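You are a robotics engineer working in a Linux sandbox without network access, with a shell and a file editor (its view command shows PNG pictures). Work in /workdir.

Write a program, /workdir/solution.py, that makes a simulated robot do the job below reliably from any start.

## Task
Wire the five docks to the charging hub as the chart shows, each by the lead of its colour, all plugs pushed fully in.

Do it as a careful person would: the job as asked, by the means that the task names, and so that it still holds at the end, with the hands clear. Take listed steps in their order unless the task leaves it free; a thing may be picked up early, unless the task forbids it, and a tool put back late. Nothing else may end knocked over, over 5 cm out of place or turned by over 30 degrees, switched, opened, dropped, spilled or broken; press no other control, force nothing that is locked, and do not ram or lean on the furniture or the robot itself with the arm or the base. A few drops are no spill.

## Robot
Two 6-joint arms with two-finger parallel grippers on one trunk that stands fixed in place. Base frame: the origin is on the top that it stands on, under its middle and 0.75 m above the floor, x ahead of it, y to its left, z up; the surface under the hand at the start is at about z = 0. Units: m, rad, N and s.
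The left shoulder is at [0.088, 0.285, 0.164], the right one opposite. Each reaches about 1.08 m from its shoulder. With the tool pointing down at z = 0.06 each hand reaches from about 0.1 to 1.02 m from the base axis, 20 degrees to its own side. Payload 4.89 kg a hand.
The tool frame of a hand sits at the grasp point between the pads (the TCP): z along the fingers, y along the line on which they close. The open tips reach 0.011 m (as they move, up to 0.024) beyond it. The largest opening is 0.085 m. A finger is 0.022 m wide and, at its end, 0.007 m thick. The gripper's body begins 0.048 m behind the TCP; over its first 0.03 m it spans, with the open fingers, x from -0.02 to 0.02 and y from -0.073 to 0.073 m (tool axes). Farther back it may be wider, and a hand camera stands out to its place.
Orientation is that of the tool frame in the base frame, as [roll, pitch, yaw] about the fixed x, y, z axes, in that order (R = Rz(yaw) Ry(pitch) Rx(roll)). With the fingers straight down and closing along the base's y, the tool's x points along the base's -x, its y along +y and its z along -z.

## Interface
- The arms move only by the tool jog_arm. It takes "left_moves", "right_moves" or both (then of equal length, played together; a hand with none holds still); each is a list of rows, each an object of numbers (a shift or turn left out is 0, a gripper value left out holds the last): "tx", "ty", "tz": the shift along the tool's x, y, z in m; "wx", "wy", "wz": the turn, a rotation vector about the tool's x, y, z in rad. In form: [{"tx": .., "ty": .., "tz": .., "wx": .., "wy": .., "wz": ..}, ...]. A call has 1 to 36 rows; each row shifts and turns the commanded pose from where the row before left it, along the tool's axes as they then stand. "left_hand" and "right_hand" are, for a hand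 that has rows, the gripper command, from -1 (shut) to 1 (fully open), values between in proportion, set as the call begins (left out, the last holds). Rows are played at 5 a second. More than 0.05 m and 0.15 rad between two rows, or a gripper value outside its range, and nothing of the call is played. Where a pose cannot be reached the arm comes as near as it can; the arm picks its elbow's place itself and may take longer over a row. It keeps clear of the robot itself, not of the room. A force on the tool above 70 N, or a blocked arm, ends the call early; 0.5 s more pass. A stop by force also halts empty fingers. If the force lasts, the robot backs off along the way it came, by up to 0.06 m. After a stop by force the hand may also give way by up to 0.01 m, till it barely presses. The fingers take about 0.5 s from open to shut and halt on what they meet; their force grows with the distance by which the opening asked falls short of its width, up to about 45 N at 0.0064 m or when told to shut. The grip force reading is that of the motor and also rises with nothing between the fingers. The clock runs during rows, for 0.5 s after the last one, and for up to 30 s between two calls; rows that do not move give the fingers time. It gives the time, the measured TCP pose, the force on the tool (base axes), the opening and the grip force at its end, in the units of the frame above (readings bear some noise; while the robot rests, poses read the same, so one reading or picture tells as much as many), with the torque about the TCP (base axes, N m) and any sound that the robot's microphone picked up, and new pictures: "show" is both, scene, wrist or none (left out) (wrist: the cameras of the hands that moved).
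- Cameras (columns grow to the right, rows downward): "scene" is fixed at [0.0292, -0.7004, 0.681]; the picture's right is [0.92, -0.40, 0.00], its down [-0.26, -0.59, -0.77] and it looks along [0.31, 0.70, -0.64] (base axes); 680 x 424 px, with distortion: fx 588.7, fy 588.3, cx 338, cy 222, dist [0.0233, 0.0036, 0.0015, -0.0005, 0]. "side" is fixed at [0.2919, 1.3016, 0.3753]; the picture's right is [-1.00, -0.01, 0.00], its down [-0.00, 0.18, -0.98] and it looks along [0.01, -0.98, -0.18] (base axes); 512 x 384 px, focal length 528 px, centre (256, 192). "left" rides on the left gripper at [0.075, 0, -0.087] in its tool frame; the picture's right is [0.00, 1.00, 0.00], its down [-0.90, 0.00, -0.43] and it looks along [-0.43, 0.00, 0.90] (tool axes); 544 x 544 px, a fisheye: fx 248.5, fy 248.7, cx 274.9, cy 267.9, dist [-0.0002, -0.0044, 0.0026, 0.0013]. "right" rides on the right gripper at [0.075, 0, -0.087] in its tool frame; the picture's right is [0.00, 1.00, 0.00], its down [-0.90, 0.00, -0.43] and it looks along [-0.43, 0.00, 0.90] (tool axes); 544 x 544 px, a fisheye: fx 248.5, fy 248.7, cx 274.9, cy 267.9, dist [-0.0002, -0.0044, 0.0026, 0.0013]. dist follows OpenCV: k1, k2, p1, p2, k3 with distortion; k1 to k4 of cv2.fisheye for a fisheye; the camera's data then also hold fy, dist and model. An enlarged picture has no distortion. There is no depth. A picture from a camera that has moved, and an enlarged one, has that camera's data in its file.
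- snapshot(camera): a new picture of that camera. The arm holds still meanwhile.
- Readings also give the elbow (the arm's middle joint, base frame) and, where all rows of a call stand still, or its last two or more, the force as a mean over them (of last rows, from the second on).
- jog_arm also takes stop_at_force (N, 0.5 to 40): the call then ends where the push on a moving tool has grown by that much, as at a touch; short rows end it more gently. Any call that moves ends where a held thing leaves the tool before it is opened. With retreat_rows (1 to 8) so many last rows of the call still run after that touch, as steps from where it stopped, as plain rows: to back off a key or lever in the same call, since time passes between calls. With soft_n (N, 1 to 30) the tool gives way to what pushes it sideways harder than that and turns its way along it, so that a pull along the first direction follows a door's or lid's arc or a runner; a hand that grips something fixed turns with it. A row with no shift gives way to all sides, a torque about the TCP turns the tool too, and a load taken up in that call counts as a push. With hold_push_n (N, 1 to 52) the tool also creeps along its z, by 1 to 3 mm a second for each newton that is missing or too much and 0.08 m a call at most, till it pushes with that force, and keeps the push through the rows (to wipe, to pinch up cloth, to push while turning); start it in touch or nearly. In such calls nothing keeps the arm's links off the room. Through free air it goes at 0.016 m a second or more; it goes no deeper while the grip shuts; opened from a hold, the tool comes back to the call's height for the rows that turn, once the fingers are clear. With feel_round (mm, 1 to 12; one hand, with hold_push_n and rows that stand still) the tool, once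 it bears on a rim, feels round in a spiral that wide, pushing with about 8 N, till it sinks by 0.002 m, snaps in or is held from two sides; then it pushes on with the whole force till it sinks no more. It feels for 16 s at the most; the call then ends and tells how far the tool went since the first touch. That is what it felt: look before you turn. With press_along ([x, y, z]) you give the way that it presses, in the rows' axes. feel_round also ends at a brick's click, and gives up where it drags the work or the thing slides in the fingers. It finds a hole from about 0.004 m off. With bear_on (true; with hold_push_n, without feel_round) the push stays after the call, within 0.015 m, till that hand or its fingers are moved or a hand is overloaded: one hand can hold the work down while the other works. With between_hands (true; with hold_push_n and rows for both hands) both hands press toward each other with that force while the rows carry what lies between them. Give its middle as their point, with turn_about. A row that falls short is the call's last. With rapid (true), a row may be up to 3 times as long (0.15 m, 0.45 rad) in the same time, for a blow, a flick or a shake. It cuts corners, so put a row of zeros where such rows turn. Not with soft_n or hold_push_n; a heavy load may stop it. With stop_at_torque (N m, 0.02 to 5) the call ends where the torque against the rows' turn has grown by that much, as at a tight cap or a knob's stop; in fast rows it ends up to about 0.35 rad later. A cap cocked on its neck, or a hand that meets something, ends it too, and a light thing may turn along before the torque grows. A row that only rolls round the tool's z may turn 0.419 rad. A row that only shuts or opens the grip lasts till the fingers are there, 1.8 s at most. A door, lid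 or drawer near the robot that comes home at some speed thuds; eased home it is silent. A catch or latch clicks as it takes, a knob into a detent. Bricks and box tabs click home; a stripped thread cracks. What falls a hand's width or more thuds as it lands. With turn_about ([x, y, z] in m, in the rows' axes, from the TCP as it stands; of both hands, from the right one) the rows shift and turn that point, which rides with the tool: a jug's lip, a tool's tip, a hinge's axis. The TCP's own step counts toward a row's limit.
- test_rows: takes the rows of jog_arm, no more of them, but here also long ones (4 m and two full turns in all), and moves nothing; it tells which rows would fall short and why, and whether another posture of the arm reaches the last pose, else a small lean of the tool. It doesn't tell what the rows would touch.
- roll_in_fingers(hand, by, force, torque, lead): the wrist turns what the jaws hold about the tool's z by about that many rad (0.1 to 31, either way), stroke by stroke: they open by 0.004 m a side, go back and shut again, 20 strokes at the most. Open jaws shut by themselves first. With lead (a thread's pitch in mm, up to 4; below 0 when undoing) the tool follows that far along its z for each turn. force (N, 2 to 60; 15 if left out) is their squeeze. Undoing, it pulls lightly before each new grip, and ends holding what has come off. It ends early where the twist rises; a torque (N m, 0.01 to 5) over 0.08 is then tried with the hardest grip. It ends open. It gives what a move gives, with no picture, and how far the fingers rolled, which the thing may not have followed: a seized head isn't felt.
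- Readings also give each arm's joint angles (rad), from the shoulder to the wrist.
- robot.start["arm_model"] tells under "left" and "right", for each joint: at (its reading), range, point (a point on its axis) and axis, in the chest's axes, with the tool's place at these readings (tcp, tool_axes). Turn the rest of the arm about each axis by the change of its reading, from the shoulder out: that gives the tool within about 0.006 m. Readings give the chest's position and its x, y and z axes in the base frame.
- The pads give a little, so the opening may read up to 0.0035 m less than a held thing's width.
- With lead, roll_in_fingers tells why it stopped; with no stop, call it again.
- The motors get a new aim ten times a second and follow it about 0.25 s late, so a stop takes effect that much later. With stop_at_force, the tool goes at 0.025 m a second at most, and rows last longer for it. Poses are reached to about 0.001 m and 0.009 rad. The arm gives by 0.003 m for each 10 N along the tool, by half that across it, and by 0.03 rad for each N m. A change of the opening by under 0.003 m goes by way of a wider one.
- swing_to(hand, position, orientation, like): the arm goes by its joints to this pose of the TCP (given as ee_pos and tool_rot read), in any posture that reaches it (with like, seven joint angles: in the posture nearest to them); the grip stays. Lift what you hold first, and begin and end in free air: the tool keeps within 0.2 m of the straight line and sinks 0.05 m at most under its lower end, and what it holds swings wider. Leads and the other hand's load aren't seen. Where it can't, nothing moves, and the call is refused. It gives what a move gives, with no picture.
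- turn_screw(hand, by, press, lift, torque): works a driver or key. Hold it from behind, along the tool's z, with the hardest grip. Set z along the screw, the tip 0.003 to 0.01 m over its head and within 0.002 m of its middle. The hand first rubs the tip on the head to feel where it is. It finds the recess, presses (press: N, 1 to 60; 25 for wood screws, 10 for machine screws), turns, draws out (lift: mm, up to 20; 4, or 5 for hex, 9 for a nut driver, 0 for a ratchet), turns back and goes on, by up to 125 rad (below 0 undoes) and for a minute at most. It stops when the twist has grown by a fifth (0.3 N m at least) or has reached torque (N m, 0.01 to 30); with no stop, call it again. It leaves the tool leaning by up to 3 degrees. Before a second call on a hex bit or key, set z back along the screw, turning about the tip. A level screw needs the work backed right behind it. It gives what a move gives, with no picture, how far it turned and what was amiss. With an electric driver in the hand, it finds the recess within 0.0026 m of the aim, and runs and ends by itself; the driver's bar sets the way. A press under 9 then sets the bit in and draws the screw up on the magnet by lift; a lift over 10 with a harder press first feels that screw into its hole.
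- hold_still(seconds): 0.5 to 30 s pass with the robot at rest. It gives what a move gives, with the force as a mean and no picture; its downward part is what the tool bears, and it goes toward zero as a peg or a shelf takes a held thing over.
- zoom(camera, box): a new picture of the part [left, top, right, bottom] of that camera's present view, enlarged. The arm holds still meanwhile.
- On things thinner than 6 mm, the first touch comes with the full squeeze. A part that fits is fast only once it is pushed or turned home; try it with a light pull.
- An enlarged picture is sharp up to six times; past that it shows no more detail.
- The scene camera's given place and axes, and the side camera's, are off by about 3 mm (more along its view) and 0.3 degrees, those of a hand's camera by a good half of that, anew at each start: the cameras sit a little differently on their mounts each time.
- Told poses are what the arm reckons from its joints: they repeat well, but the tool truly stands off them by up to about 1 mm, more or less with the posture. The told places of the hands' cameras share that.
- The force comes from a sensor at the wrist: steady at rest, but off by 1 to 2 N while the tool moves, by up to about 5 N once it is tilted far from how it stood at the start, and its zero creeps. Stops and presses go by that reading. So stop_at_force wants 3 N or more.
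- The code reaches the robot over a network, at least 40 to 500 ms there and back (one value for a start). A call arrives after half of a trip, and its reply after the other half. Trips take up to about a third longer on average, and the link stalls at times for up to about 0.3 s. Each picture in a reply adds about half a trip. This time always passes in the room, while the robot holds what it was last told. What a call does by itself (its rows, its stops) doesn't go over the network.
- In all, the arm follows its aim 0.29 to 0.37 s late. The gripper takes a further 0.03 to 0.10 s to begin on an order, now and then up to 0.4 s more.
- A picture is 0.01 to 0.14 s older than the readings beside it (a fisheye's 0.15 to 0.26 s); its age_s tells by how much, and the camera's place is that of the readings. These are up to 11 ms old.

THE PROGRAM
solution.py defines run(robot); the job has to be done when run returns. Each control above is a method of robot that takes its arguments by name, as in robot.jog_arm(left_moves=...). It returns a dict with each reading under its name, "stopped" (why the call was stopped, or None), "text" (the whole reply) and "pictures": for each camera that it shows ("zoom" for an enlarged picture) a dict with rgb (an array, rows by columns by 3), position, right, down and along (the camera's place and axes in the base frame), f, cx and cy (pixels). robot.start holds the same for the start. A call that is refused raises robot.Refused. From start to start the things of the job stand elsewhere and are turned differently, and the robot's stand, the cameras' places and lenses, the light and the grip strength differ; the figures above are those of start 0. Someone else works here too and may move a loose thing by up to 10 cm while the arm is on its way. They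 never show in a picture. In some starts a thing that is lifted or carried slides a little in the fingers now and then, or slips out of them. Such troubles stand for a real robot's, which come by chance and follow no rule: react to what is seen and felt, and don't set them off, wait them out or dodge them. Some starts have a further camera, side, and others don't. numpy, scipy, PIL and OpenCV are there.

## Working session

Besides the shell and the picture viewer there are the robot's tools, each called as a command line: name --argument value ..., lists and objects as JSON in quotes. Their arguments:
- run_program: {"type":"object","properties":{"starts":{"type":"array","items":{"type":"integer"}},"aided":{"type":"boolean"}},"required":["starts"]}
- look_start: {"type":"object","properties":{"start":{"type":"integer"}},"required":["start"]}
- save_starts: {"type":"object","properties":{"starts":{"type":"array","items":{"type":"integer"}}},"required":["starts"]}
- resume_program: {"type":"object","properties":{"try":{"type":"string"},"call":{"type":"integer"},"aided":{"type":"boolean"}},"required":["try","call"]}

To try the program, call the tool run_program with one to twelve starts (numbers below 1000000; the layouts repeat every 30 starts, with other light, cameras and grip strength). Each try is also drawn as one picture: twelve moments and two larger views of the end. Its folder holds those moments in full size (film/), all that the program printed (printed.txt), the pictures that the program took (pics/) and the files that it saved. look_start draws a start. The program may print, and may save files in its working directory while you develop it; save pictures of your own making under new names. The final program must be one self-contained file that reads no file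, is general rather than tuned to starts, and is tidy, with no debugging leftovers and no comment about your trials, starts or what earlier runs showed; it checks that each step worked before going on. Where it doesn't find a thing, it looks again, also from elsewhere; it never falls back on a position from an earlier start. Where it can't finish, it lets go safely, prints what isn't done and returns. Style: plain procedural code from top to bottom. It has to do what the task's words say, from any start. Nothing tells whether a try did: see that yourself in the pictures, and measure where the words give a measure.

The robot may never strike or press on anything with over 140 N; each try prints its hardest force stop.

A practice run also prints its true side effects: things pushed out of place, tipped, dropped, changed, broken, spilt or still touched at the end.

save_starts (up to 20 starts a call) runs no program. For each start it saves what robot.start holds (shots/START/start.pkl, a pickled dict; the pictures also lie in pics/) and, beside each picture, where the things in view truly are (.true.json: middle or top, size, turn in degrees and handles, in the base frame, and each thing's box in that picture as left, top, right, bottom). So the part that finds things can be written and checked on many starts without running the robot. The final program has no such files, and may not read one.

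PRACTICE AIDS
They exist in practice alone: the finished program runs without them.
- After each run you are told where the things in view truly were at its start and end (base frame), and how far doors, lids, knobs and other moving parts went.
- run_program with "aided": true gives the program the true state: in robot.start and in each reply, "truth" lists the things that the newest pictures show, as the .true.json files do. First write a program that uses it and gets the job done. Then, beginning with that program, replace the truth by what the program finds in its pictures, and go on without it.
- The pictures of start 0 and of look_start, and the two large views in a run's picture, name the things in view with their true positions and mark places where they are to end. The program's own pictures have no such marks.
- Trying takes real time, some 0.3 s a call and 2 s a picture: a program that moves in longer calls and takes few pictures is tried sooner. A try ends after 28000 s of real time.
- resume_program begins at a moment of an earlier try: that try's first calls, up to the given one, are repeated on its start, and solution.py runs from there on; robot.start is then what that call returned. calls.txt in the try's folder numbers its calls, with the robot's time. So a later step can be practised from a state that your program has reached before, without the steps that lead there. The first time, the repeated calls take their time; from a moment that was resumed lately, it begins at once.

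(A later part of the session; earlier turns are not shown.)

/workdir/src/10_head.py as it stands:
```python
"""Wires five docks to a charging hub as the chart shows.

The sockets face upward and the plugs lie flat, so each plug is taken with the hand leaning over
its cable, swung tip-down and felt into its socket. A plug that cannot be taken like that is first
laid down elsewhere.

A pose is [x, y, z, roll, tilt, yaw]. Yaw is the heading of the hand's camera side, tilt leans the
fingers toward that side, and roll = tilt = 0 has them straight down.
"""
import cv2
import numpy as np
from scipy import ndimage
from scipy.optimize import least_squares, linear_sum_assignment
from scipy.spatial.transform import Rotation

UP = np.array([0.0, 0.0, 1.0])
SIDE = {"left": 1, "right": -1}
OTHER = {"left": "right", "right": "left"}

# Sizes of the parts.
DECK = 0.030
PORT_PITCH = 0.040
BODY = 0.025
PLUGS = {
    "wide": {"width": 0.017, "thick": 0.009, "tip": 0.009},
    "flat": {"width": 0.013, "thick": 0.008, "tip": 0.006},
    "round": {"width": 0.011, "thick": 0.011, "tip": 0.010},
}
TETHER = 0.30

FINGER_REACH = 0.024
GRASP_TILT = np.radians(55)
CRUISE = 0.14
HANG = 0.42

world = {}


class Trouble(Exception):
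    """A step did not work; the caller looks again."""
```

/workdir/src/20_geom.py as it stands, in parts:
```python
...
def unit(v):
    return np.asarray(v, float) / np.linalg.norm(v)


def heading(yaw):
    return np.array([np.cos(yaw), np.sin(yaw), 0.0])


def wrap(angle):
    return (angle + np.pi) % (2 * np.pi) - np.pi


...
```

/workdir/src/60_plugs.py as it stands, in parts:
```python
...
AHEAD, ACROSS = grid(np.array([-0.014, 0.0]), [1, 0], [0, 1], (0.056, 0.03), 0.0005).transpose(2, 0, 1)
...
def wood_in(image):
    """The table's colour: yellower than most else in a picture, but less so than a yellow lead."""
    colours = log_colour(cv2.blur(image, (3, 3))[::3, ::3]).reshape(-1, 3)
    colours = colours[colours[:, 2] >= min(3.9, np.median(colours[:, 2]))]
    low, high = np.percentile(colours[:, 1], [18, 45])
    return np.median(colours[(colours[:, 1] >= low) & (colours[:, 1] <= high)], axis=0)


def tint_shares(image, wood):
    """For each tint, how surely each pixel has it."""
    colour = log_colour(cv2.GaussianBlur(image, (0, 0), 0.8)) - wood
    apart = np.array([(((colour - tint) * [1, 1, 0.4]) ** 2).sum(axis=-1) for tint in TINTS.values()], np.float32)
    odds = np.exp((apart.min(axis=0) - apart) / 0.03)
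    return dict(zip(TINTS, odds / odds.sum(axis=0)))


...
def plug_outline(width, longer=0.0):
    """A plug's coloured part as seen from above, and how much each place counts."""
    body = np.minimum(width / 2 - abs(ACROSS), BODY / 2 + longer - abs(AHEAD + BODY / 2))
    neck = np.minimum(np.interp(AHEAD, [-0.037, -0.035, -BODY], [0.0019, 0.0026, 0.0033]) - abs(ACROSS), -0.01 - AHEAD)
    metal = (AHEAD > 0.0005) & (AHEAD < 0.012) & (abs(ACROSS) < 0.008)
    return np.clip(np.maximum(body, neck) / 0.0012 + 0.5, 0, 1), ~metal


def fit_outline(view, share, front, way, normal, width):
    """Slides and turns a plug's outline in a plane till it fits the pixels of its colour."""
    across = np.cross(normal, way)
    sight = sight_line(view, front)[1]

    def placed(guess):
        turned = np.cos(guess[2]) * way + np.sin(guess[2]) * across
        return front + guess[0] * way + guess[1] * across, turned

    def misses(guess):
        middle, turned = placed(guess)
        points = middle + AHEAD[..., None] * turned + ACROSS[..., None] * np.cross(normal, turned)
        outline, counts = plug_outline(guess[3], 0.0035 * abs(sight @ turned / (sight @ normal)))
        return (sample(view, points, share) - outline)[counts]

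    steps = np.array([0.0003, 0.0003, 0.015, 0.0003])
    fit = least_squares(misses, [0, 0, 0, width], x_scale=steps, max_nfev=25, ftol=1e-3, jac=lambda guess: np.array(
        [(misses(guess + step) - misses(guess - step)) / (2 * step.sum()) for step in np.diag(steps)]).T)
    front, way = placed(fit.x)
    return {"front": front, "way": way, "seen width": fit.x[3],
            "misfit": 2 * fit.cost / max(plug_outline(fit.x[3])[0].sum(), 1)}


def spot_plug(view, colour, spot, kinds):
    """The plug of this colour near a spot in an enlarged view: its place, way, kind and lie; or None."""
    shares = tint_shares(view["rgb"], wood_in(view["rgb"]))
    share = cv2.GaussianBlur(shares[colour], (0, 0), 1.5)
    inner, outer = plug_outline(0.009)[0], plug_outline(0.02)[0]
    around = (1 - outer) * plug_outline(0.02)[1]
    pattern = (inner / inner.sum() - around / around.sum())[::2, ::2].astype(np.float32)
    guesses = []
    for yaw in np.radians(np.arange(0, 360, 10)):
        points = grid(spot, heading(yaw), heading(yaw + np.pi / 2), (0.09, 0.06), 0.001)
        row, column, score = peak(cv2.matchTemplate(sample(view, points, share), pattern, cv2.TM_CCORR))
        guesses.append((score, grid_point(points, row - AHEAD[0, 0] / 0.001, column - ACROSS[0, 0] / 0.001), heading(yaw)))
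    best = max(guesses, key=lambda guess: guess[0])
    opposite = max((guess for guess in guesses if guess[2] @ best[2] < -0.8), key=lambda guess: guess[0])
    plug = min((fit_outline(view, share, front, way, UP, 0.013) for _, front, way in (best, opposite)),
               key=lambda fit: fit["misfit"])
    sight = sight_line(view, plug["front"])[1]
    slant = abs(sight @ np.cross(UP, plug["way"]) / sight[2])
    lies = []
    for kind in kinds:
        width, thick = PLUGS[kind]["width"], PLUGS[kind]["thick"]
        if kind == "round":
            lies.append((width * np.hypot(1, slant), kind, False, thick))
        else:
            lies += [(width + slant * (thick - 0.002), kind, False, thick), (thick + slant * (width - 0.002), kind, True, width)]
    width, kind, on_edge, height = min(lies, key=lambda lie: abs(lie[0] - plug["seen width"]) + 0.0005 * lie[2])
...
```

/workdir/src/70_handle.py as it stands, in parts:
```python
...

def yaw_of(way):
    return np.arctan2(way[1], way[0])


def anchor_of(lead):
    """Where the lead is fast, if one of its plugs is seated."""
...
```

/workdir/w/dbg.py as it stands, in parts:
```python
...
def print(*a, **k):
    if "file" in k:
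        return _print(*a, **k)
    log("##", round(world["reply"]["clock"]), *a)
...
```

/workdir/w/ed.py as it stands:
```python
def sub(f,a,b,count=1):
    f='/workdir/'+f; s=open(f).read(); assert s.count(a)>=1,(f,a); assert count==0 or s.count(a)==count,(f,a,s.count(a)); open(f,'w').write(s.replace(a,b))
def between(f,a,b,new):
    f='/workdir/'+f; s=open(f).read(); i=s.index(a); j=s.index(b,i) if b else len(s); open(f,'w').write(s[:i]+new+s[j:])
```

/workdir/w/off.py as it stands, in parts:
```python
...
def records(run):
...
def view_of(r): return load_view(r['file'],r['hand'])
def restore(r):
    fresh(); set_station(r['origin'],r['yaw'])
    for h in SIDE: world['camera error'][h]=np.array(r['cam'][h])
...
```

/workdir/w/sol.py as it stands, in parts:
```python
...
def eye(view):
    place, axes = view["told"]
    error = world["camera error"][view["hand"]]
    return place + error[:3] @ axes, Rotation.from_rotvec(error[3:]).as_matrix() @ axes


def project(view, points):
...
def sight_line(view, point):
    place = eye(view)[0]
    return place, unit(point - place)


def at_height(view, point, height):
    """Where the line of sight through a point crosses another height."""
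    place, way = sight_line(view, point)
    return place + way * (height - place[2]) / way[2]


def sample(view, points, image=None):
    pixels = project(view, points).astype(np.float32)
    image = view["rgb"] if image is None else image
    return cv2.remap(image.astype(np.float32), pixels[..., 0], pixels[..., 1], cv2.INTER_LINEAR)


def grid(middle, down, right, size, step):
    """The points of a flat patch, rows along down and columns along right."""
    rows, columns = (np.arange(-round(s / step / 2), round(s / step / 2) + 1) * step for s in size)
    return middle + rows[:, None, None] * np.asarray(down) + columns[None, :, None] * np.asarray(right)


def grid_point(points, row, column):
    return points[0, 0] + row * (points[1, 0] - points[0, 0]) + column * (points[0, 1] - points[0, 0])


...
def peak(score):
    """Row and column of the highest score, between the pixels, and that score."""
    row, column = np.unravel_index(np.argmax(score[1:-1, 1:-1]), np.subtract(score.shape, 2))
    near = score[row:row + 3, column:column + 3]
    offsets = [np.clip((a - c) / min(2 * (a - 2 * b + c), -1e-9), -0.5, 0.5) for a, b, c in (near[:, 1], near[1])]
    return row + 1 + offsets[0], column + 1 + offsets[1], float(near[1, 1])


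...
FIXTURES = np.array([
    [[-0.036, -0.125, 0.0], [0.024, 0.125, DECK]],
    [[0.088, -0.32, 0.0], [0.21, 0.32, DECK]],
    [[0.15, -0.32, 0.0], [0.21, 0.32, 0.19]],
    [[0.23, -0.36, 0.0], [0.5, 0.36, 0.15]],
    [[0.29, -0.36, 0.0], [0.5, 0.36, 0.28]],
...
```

```bash
cd /workdir; cp -r src src_v1; python3 - <<'E'
import sys; sys.path.insert(0,'w')
from ed import sub, between
sub('src/10_head.py','''    "wide": {"width": 0.017, "thick": 0.009, "tip": 0.009},
    "flat": {"width": 0.013, "thick": 0.008, "tip": 0.006},
    "round": {"width": 0.011, "thick": 0.011, "tip": 0.010},
''','''    "wide": {"width": 0.017, "thick": 0.009, "corner": 0.0015, "tip": 0.009},
    "flat": {"width": 0.013, "thick": 0.008, "corner": 0.0015, "tip": 0.006},
    "round": {"width": 0.011, "thick": 0.011, "corner": 0.0055, "tip": 0.010},
    "cable": {"width": 0.004, "thick": 0.004, "corner": 0.002, "tip": 0.0},
''')
sub('src/10_head.py','FINGER_REACH = 0.024\n','FINGER_REACH = 0.0235\nFINGER_PLAY = 0.011\n')
s=open('src/60_plugs.py').read()
a=s.index('def spot_plug(')
s=s[:a]+'''def sight_plug(view, colour, spot):
    """The plug of this colour near a spot in an enlarged view, taken to lie level; or None."""
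    shares = tint_shares(view["rgb"], wood_in(view["rgb"]))
    share = cv2.GaussianBlur(shares[colour], (0, 0), 1.5)
    inner, outer = plug_outline(0.009)[0], plug_outline(0.02)[0]
    around = (1 - outer) * plug_outline(0.02)[1]
    pattern = (inner / inner.sum() - around / around.sum())[::2, ::2].astype(np.float32)
    guesses = []
    for yaw in np.radians(np.arange(0, 360, 10)):
        points = grid(spot, heading(yaw), heading(yaw + np.pi / 2), (0.09, 0.06), 0.001)
        row, column, score = peak(cv2.matchTemplate(sample(view, points, share), pattern, cv2.TM_CCORR))
        guesses.append((score, grid_point(points, row - AHEAD[0, 0] / 0.001, column - ACROSS[0, 0] / 0.001), heading(yaw)))
    best = max(guesses, key=lambda guess: guess[0])
    opposite = max((guess for guess in guesses if guess[2] @ best[2] < -0.8), key=lambda guess: guess[0])
    seen = min((fit_outline(view, share, front, way) for _, front, way in (best, opposite)), key=lambda fit: fit["misfit"])
    if seen["misfit"] > 0.45 or not 0.0065 < seen["width"] < 0.028:
        return None
    return {**seen, "view": view, "share": share, "bare": shares["wood"] + shares["shade"]}


def slant_of(seen):
    """How far from the side a plug was seen: the camera's offset across it over the camera's height."""
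    offset = eye(seen["view"])[0] - seen["front"]
    return offset @ np.cross(UP, seen["way"]) / offset[2]


def plug_frame(yaw, slope=0.0, roll=0.0):
    """A plug's axes as columns: toward its tip, across, up. With slope the tip points down."""
    return Rotation.from_euler("xyz", [roll, slope, yaw]).as_matrix()


def prism(*sections):
    """Points round the sections (place along the plug, width, thickness, corner radius) of a convex part."""
    turns = np.radians(np.arange(11.25, 360, 22.5))
    ways = np.c_[np.cos(turns), np.sin(turns)]
    return np.vstack([np.c_[np.full(len(ways), along), np.sign(ways) * [width / 2 - corner, thick / 2 - corner] + corner * ways]
                      for along, width, thick, corner in sections])


def plug_parts(kind):
    """A plug's body, strain relief, stub of cable and metal tip."""
    width, thick, corner, tip = PLUGS[kind].values()
    metal = (width - 0.005, thick - 0.005, min(corner, thick / 2 - 0.0025))
    return [prism((0.0, width, thick, corner), (-BODY, width, thick, corner)),
            prism((-BODY, 0.0066, 0.0066, 0.0033), (-0.035, 0.0052, 0.0052, 0.0026)),
            prism((-0.035, 0.004, 0.004, 0.002), (-0.07, 0.004, 0.004, 0.002)),
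            prism((0.0, *metal), (tip, *metal))]


def depth_inside(corners, pixels):
    """How far inside the corners' convex hull the pixels lie."""
    hull = cv2.convexHull(corners.astype(np.float32)).reshape(-1, 2)
    normals = (np.roll(hull, -1, axis=0) - hull)[:, ::-1] * [-1, 1]
    normals /= np.linalg.norm(normals, axis=1)[:, None] + 1e-9
    return (normals @ pixels.T - (hull * normals).sum(axis=1)[:, None]).min(axis=0)


def fit_plug(sightings, kind, lie, free):
    """Fits a plug's outline to the views. Its lie is [x, y, z of its front face, roll, slope, yaw].

    Only the free entries of the lie change. Returns the lie and the share of the outline that is amiss.
    """
    parts, patches = plug_parts(kind), []
    way = plug_frame(*lie[:2:-1])[:, 0]
    middle = lie[:3] - 0.014 * way
    for seen in sightings:
        place, sight = sight_line(seen["view"], middle)
        across = unit(np.cross(sight, way))
        points = grid(middle, np.cross(across, sight), across, (0.054, 0.032), 0.0006)
        blur = 0.0012 * seen["view"]["f"] / np.linalg.norm(middle - place)
        patches.append((seen["view"], project(seen["view"], points).reshape(-1, 2), blur,
                        sample(seen["view"], points, seen["share"]).ravel()))

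    def changed(change):
        return lie + np.eye(6)[free].T @ change

    def misses(change):
        now, result = changed(change), []
        frame = plug_frame(*now[:2:-1])
        for view, pixels, blur, share in patches:
            covers = [np.clip(depth_inside(project(view, now[:3] + part @ frame.T), pixels) / blur + 0.5, 0, 1)
                      for part in parts]
            coloured = np.max(covers[:3], axis=0)
            result.append((share - coloured) * (1 - 0.8 * covers[3] * (1 - coloured)))
        return np.concatenate(result)

    steps = np.array([0.0003, 0.0003, 0.0003, 0.04, 0.015, 0.015])[free]
    fit = least_squares(misses, np.zeros(len(free)), x_scale=10 * steps, max_nfev=15, ftol=3e-3, jac=lambda change: np.array(
        [(misses(change + step) - misses(change - step)) / (2 * step.sum()) for step in np.diag(steps)]).T)
    return changed(fit.x), 2 * fit.cost / len(patches) / (BODY * 0.015 / 0.0006 ** 2)


def lying_plug(kind, lie):
    """A plug as the fingers meet it: its width and height, and the frame in which to take it."""
    roll = 0.0 if kind == "round" else wrap(2 * lie[3]) / 2
    on_edge = abs(roll) > 0.7
    askew = roll - on_edge * np.sign(roll) * np.pi / 2
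    sizes = PLUGS[kind]["width"], PLUGS[kind]["thick"]
    return {"kind": kind, "lie": lie, "front": lie[:3], "way": heading(lie[5]), "roll": roll, "on edge": on_edge,
            "width": sizes[int(on_edge)], "height": sizes[1 - on_edge],
            "frame": plug_frame(lie[5], lie[4], np.sign(askew) * np.clip(abs(askew) - 0.26, 0, 0.26))}


def level_plug(kind, front, yaw):
    return lying_plug(kind, np.array([front[0], front[1], PLUGS[kind]["thick"] / 2, 0.0, 0.0, yaw]))


def plug_from(sightings, kinds):
    """The plug that two sightings from different sides show, or None. One sighting is taken as level."""
    first = sightings[0]
    lie, free = np.r_[first["front"], 0, 0, yaw_of(first["way"])], [0, 1, 5]
    if len(sightings) > 1:
        lines = [sight_line(seen["view"], seen["front"] - 0.01 * seen["way"]) for seen in sightings]
        reach = np.linalg.lstsq(np.c_[lines[0][1], -lines[1][1]], lines[1][0] - lines[0][0], rcond=None)[0]
        way = unit(np.cross(*[np.cross(sight, seen["way"]) for (_, sight), seen in zip(lines, sightings)]))
        way *= np.sign(way @ first["way"])
        lie = np.r_[lines[0][0] + reach[0] * lines[0][1] + 0.01 * way, 0, -np.arcsin(way[2]), yaw_of(way)]
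        free = [0, 1, 2, 3, 4, 5]
    fits = [(*fit_plug(sightings, kind, lie + [0, 0, 0, roll, 0, 0], [n for n in free if n != 3 or kind != "round"]), kind)
            for kind in kinds for roll in ([0.0] if kind == "round" else [0.0, np.pi / 2, -0.8, 0.8])]
    lie, misfit, kind = min(fits, key=lambda fit: fit[1] + 0.012 * abs(np.sin(fit[0][3])))
    if misfit > 0.4:
        return None
    parts = plug_parts(kind)
    low = (lie[:3] + np.vstack([parts[0], parts[3]]) @ plug_frame(*lie[:2:-1]).T)[:, 2].min()
    if low < 0.002:
        lie[:3], low = at_height(first["view"], lie[:3], lie[2] - low), 0.0
    return {**lying_plug(kind, lie), "low": low, "misfit": misfit, "sightings": sightings}


'''
s=s.replace('''def fit_outline(view, share, front, way, normal, width):
    """Slides and turns a plug's outline in a plane till it fits the pixels of its colour."""
    across = np.cross(normal, way)''','''def fit_outline(view, share, front, way):
    """Slides, turns and widens a level plug's outline till it fits the pixels of its colour."""
    across = np.cross(UP, way)''').replace('np.cross(normal, turned)','np.cross(UP, turned)').replace('(sight @ normal)','sight[2]').replace('[0, 0, 0, width]','[0, 0, 0, 0.013]').replace('"seen width": fit.x[3]','"width": fit.x[3]')
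open('src/60_plugs.py','w').write(s)
sub('src/20_geom.py','''def wrap(angle):''','''def yaw_of(way):
    return np.arctan2(way[1], way[0])


def wrap(angle):''')
sub('src/70_handle.py','''def yaw_of(way):
    return np.arctan2(way[1], way[0])


''','')
E
cd w; cat > t10.py <<'E'
from off import *
import time
for run in sys.argv[1:]:
    rs=records(run)
    for k,r in enumerate(rs):
        if not (r['tag'] or '').startswith('inhand') or 'zoom' not in rs[k-1]['file'] or rs[k-1]['tag']: continue
        _,colour,kind=r['tag'].split()
        restore(r); world['fixtures']=FIXTURES
        name=colour+(' wide' if kind=='wide' else ' small')+' plug'
        t=rs[k-1]['T'][name]; c=np.array(t['centre']); spot=np.r_[c[:2],0.005]
        S=[sight_plug(view_of(rs[j]),colour,spot) for j in (k-2,k-1)]
        if None in S: print(run,k,'no sighting',[s is None for s in S]); continue
        t0=time.time()
        small={'yellow':'round','blue':'round'}.get(colour,'flat')
        p=plug_from(S,['wide',small])
        if p is None: print(run,k,'no fit'); continue
        L=t['size'][2]; cen=p['front']-plug_frame(*p['lie'][:2:-1])[:,0]*(0.036-L/2)
        print(run[-2:],k,colour,kind,p['kind'],'slants',np.round([slant_of(s) for s in S],2),'roll,slope,yaw',np.degrees(p['lie'][3:]).round(0),'true slope',90-t['tilt'],'yaw',t['yaw']+90,'err',((cen-c)*1e3).round(1),'low',round(p['low']*1e3,1),'mis',round(p['misfit'],3),round(time.time()-t0,1))
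E
python3 t10.py 011_start34 011_start45
```

```text
34 27 yellow wide wide slants [ 0.08 -0.  ] roll,slope,yaw [ -3.   3. -78.] true slope 0 yaw -78.0 err [0.1 0.9 0.6] low 0.0 mis 0.019 0.8
34 31 yellow wide wide slants [-0.01  0.01] roll,slope,yaw [-0. 13. 77.] true slope 12 yaw 77.0 err [-0.5 -1.   0.5] low 0.0 mis 0.011 1.4
34 35 yellow wide wide slants [ 0.02 -0.01] roll,slope,yaw [  1.  21. -64.] true slope 18 yaw -64.0 err [-0.2  0.7  1. ] low 0.0 mis 0.008 1.1
34 41 yellow wide wide slants [ 0.01 -0.02] roll,slope,yaw [  -0.   32. -106.] true slope 30 yaw 254.0 err [-0.5 -0.2  1.6] low 0.0 mis 0.012 1.5
34 51 blue wide wide slants [ 0.07 -0.  ] roll,slope,yaw [ -1.  -1. -67.] true slope 0 yaw -67.0 err [-0.5  0.2 -0.2] low 0.0 mis 0.008 0.9
34 55 blue wide wide slants [-0.18  0.01] roll,slope,yaw [  5.  15. 110.] true slope 12 yaw 109.0 err [ 0.6 -1.1  1.3] low 0.0 mis 0.02 1.2
34 60 blue round round slants [ 0.22 -0.01] roll,slope,yaw [  0.  -0. 122.] true slope 0 yaw 122.0 err [ 0.8 -0.5 -0.5] low 0.0 mis 0.009 1.7
34 81 green wide wide slants [-0.18  0.  ] roll,slope,yaw [ 3.  2. 77.] true slope 0 yaw 77.0 err [ 0.  -0.8  0.4] low 0.0 mis 0.018 1.6
34 85 green wide wide slants [0.24 0.01] roll,slope,yaw [-90.  -1. -86.] true slope 0 yaw -87.0 err [-0.8  0.5 -0.3] low 0.0 mis 0.014 1.8
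34 89 green wide flat slants [ 0.17 -0.01] roll,slope,yaw [  98.    1. -100.] true slope 0 yaw 103.0 err [-0.7  0.3  2. ] low 3.9 mis 0.045 2.0
34 93 green wide wide slants [-0.1  0. ] roll,slope,yaw [  1.   1. 125.] true slope 0 yaw -55.0 err [-0.1 -0.5 -0.2] low 0.0 mis 0.011 1.8
34 98 green flat flat slants [0.1 0. ] roll,slope,yaw [  2.   2. 151.] true slope 6 yaw 150.0 err [ 0.  -0.9 -1.2] low 0.0 mis 0.02 2.4
34 102 green flat flat slants [-0.03 -0.  ] roll,slope,yaw [ -3.   3. 145.] true slope 3 yaw 145.0 err [ 1.  -1.2  0.1] low 0.0 mis 0.01 1.7
45 27 yellow wide wide slants [0.13 0.01] roll,slope,yaw [  1.  -6. -96.] true slope 0 yaw 263.0 err [-0.3  1.1  0.8] low 0.0 mis 0.031 1.0
45 31 yellow wide wide slants [ 0.12 -0.01] roll,slope,yaw [  -1.    7. -101.] true slope 7 yaw 259.0 err [-0.5  0.7  0.3] low 0.0 mis 0.011 0.9
45 36 yellow round round slants [-0.04 -0.  ] roll,slope,yaw [  0.  -0. 160.] true slope 1 yaw -20.0 err [ 0.9 -0.   2.2] low 2.7 mis 0.015 1.0
45 42 blue wide wide slants [ 0.25 -0.  ] roll,slope,yaw [ -4.   1. -85.] true slope 0 yaw -84.0 err [-0.5  0.9  0.2] low 0.0 mis 0.014 1.0
45 47 blue wide wide slants [ 0.12 -0.01] roll,slope,yaw [  -3.    4. -103.] true slope 6 yaw 257.0 err [-0.9  0.9 -0.2] low 0.0 mis 0.016 1.0
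45 52 blue round round slants [0.15 0.01] roll,slope,yaw [  0.  -1. 112.] true slope 0 yaw 112.0 err [-0.7 -0.6 -0.4] low 0.0 mis 0.012 1.1
45 58 red wide wide slants [ 0.55 -0.  ] roll,slope,yaw [   2.   -1. -105.] true slope 0 yaw 255.0 err [-0.4  0.7 -0.1] low 0.0 mis 0.025 1.7
45 63 red wide wide slants [-0.19  0.02] roll,slope,yaw [-3.  7. 91.] true slope 9 yaw 91.0 err [-1.2 -0.4  0.5] low 0.0 mis 0.016 2.2
45 67 red wide flat slants [-0.16  0.01] roll,slope,yaw [ 81.   3. 101.] true slope 0 yaw 111.0 err [-0.1 -0.2  3.7] low 5.2 mis 0.046 1.8
45 72 red wide wide slants [-0.2  0. ] roll,slope,yaw [-1.  1. 79.] true slope 0 yaw 259.0 err [-0.8 -0.4 -0.1] low 0.0 mis 0.019 2.0
45 77 red wide wide slants [-0.18  0.01] roll,slope,yaw [  0.   8. 100.] true slope 5 yaw -80.0 err [-0.6 -0.9  0.2] low 0.0 mis 0.015 2.0
45 81 green wide wide slants [-0.14  0.01] roll,slope,yaw [  3.  -6. 104.] true slope 0 yaw 104.0 err [-0.8  0.1  1.1] low 0.0 mis 0.1 1.6
011_start45 110 no sighting [True, False]
45 115 green wide wide slants [ 0.22 -0.01] roll,slope,yaw [ -3.   9. -74.] true slope 6 yaw -73.0 err [-1.4  1.2  0.8] low 0.0 mis 0.026 2.0
```

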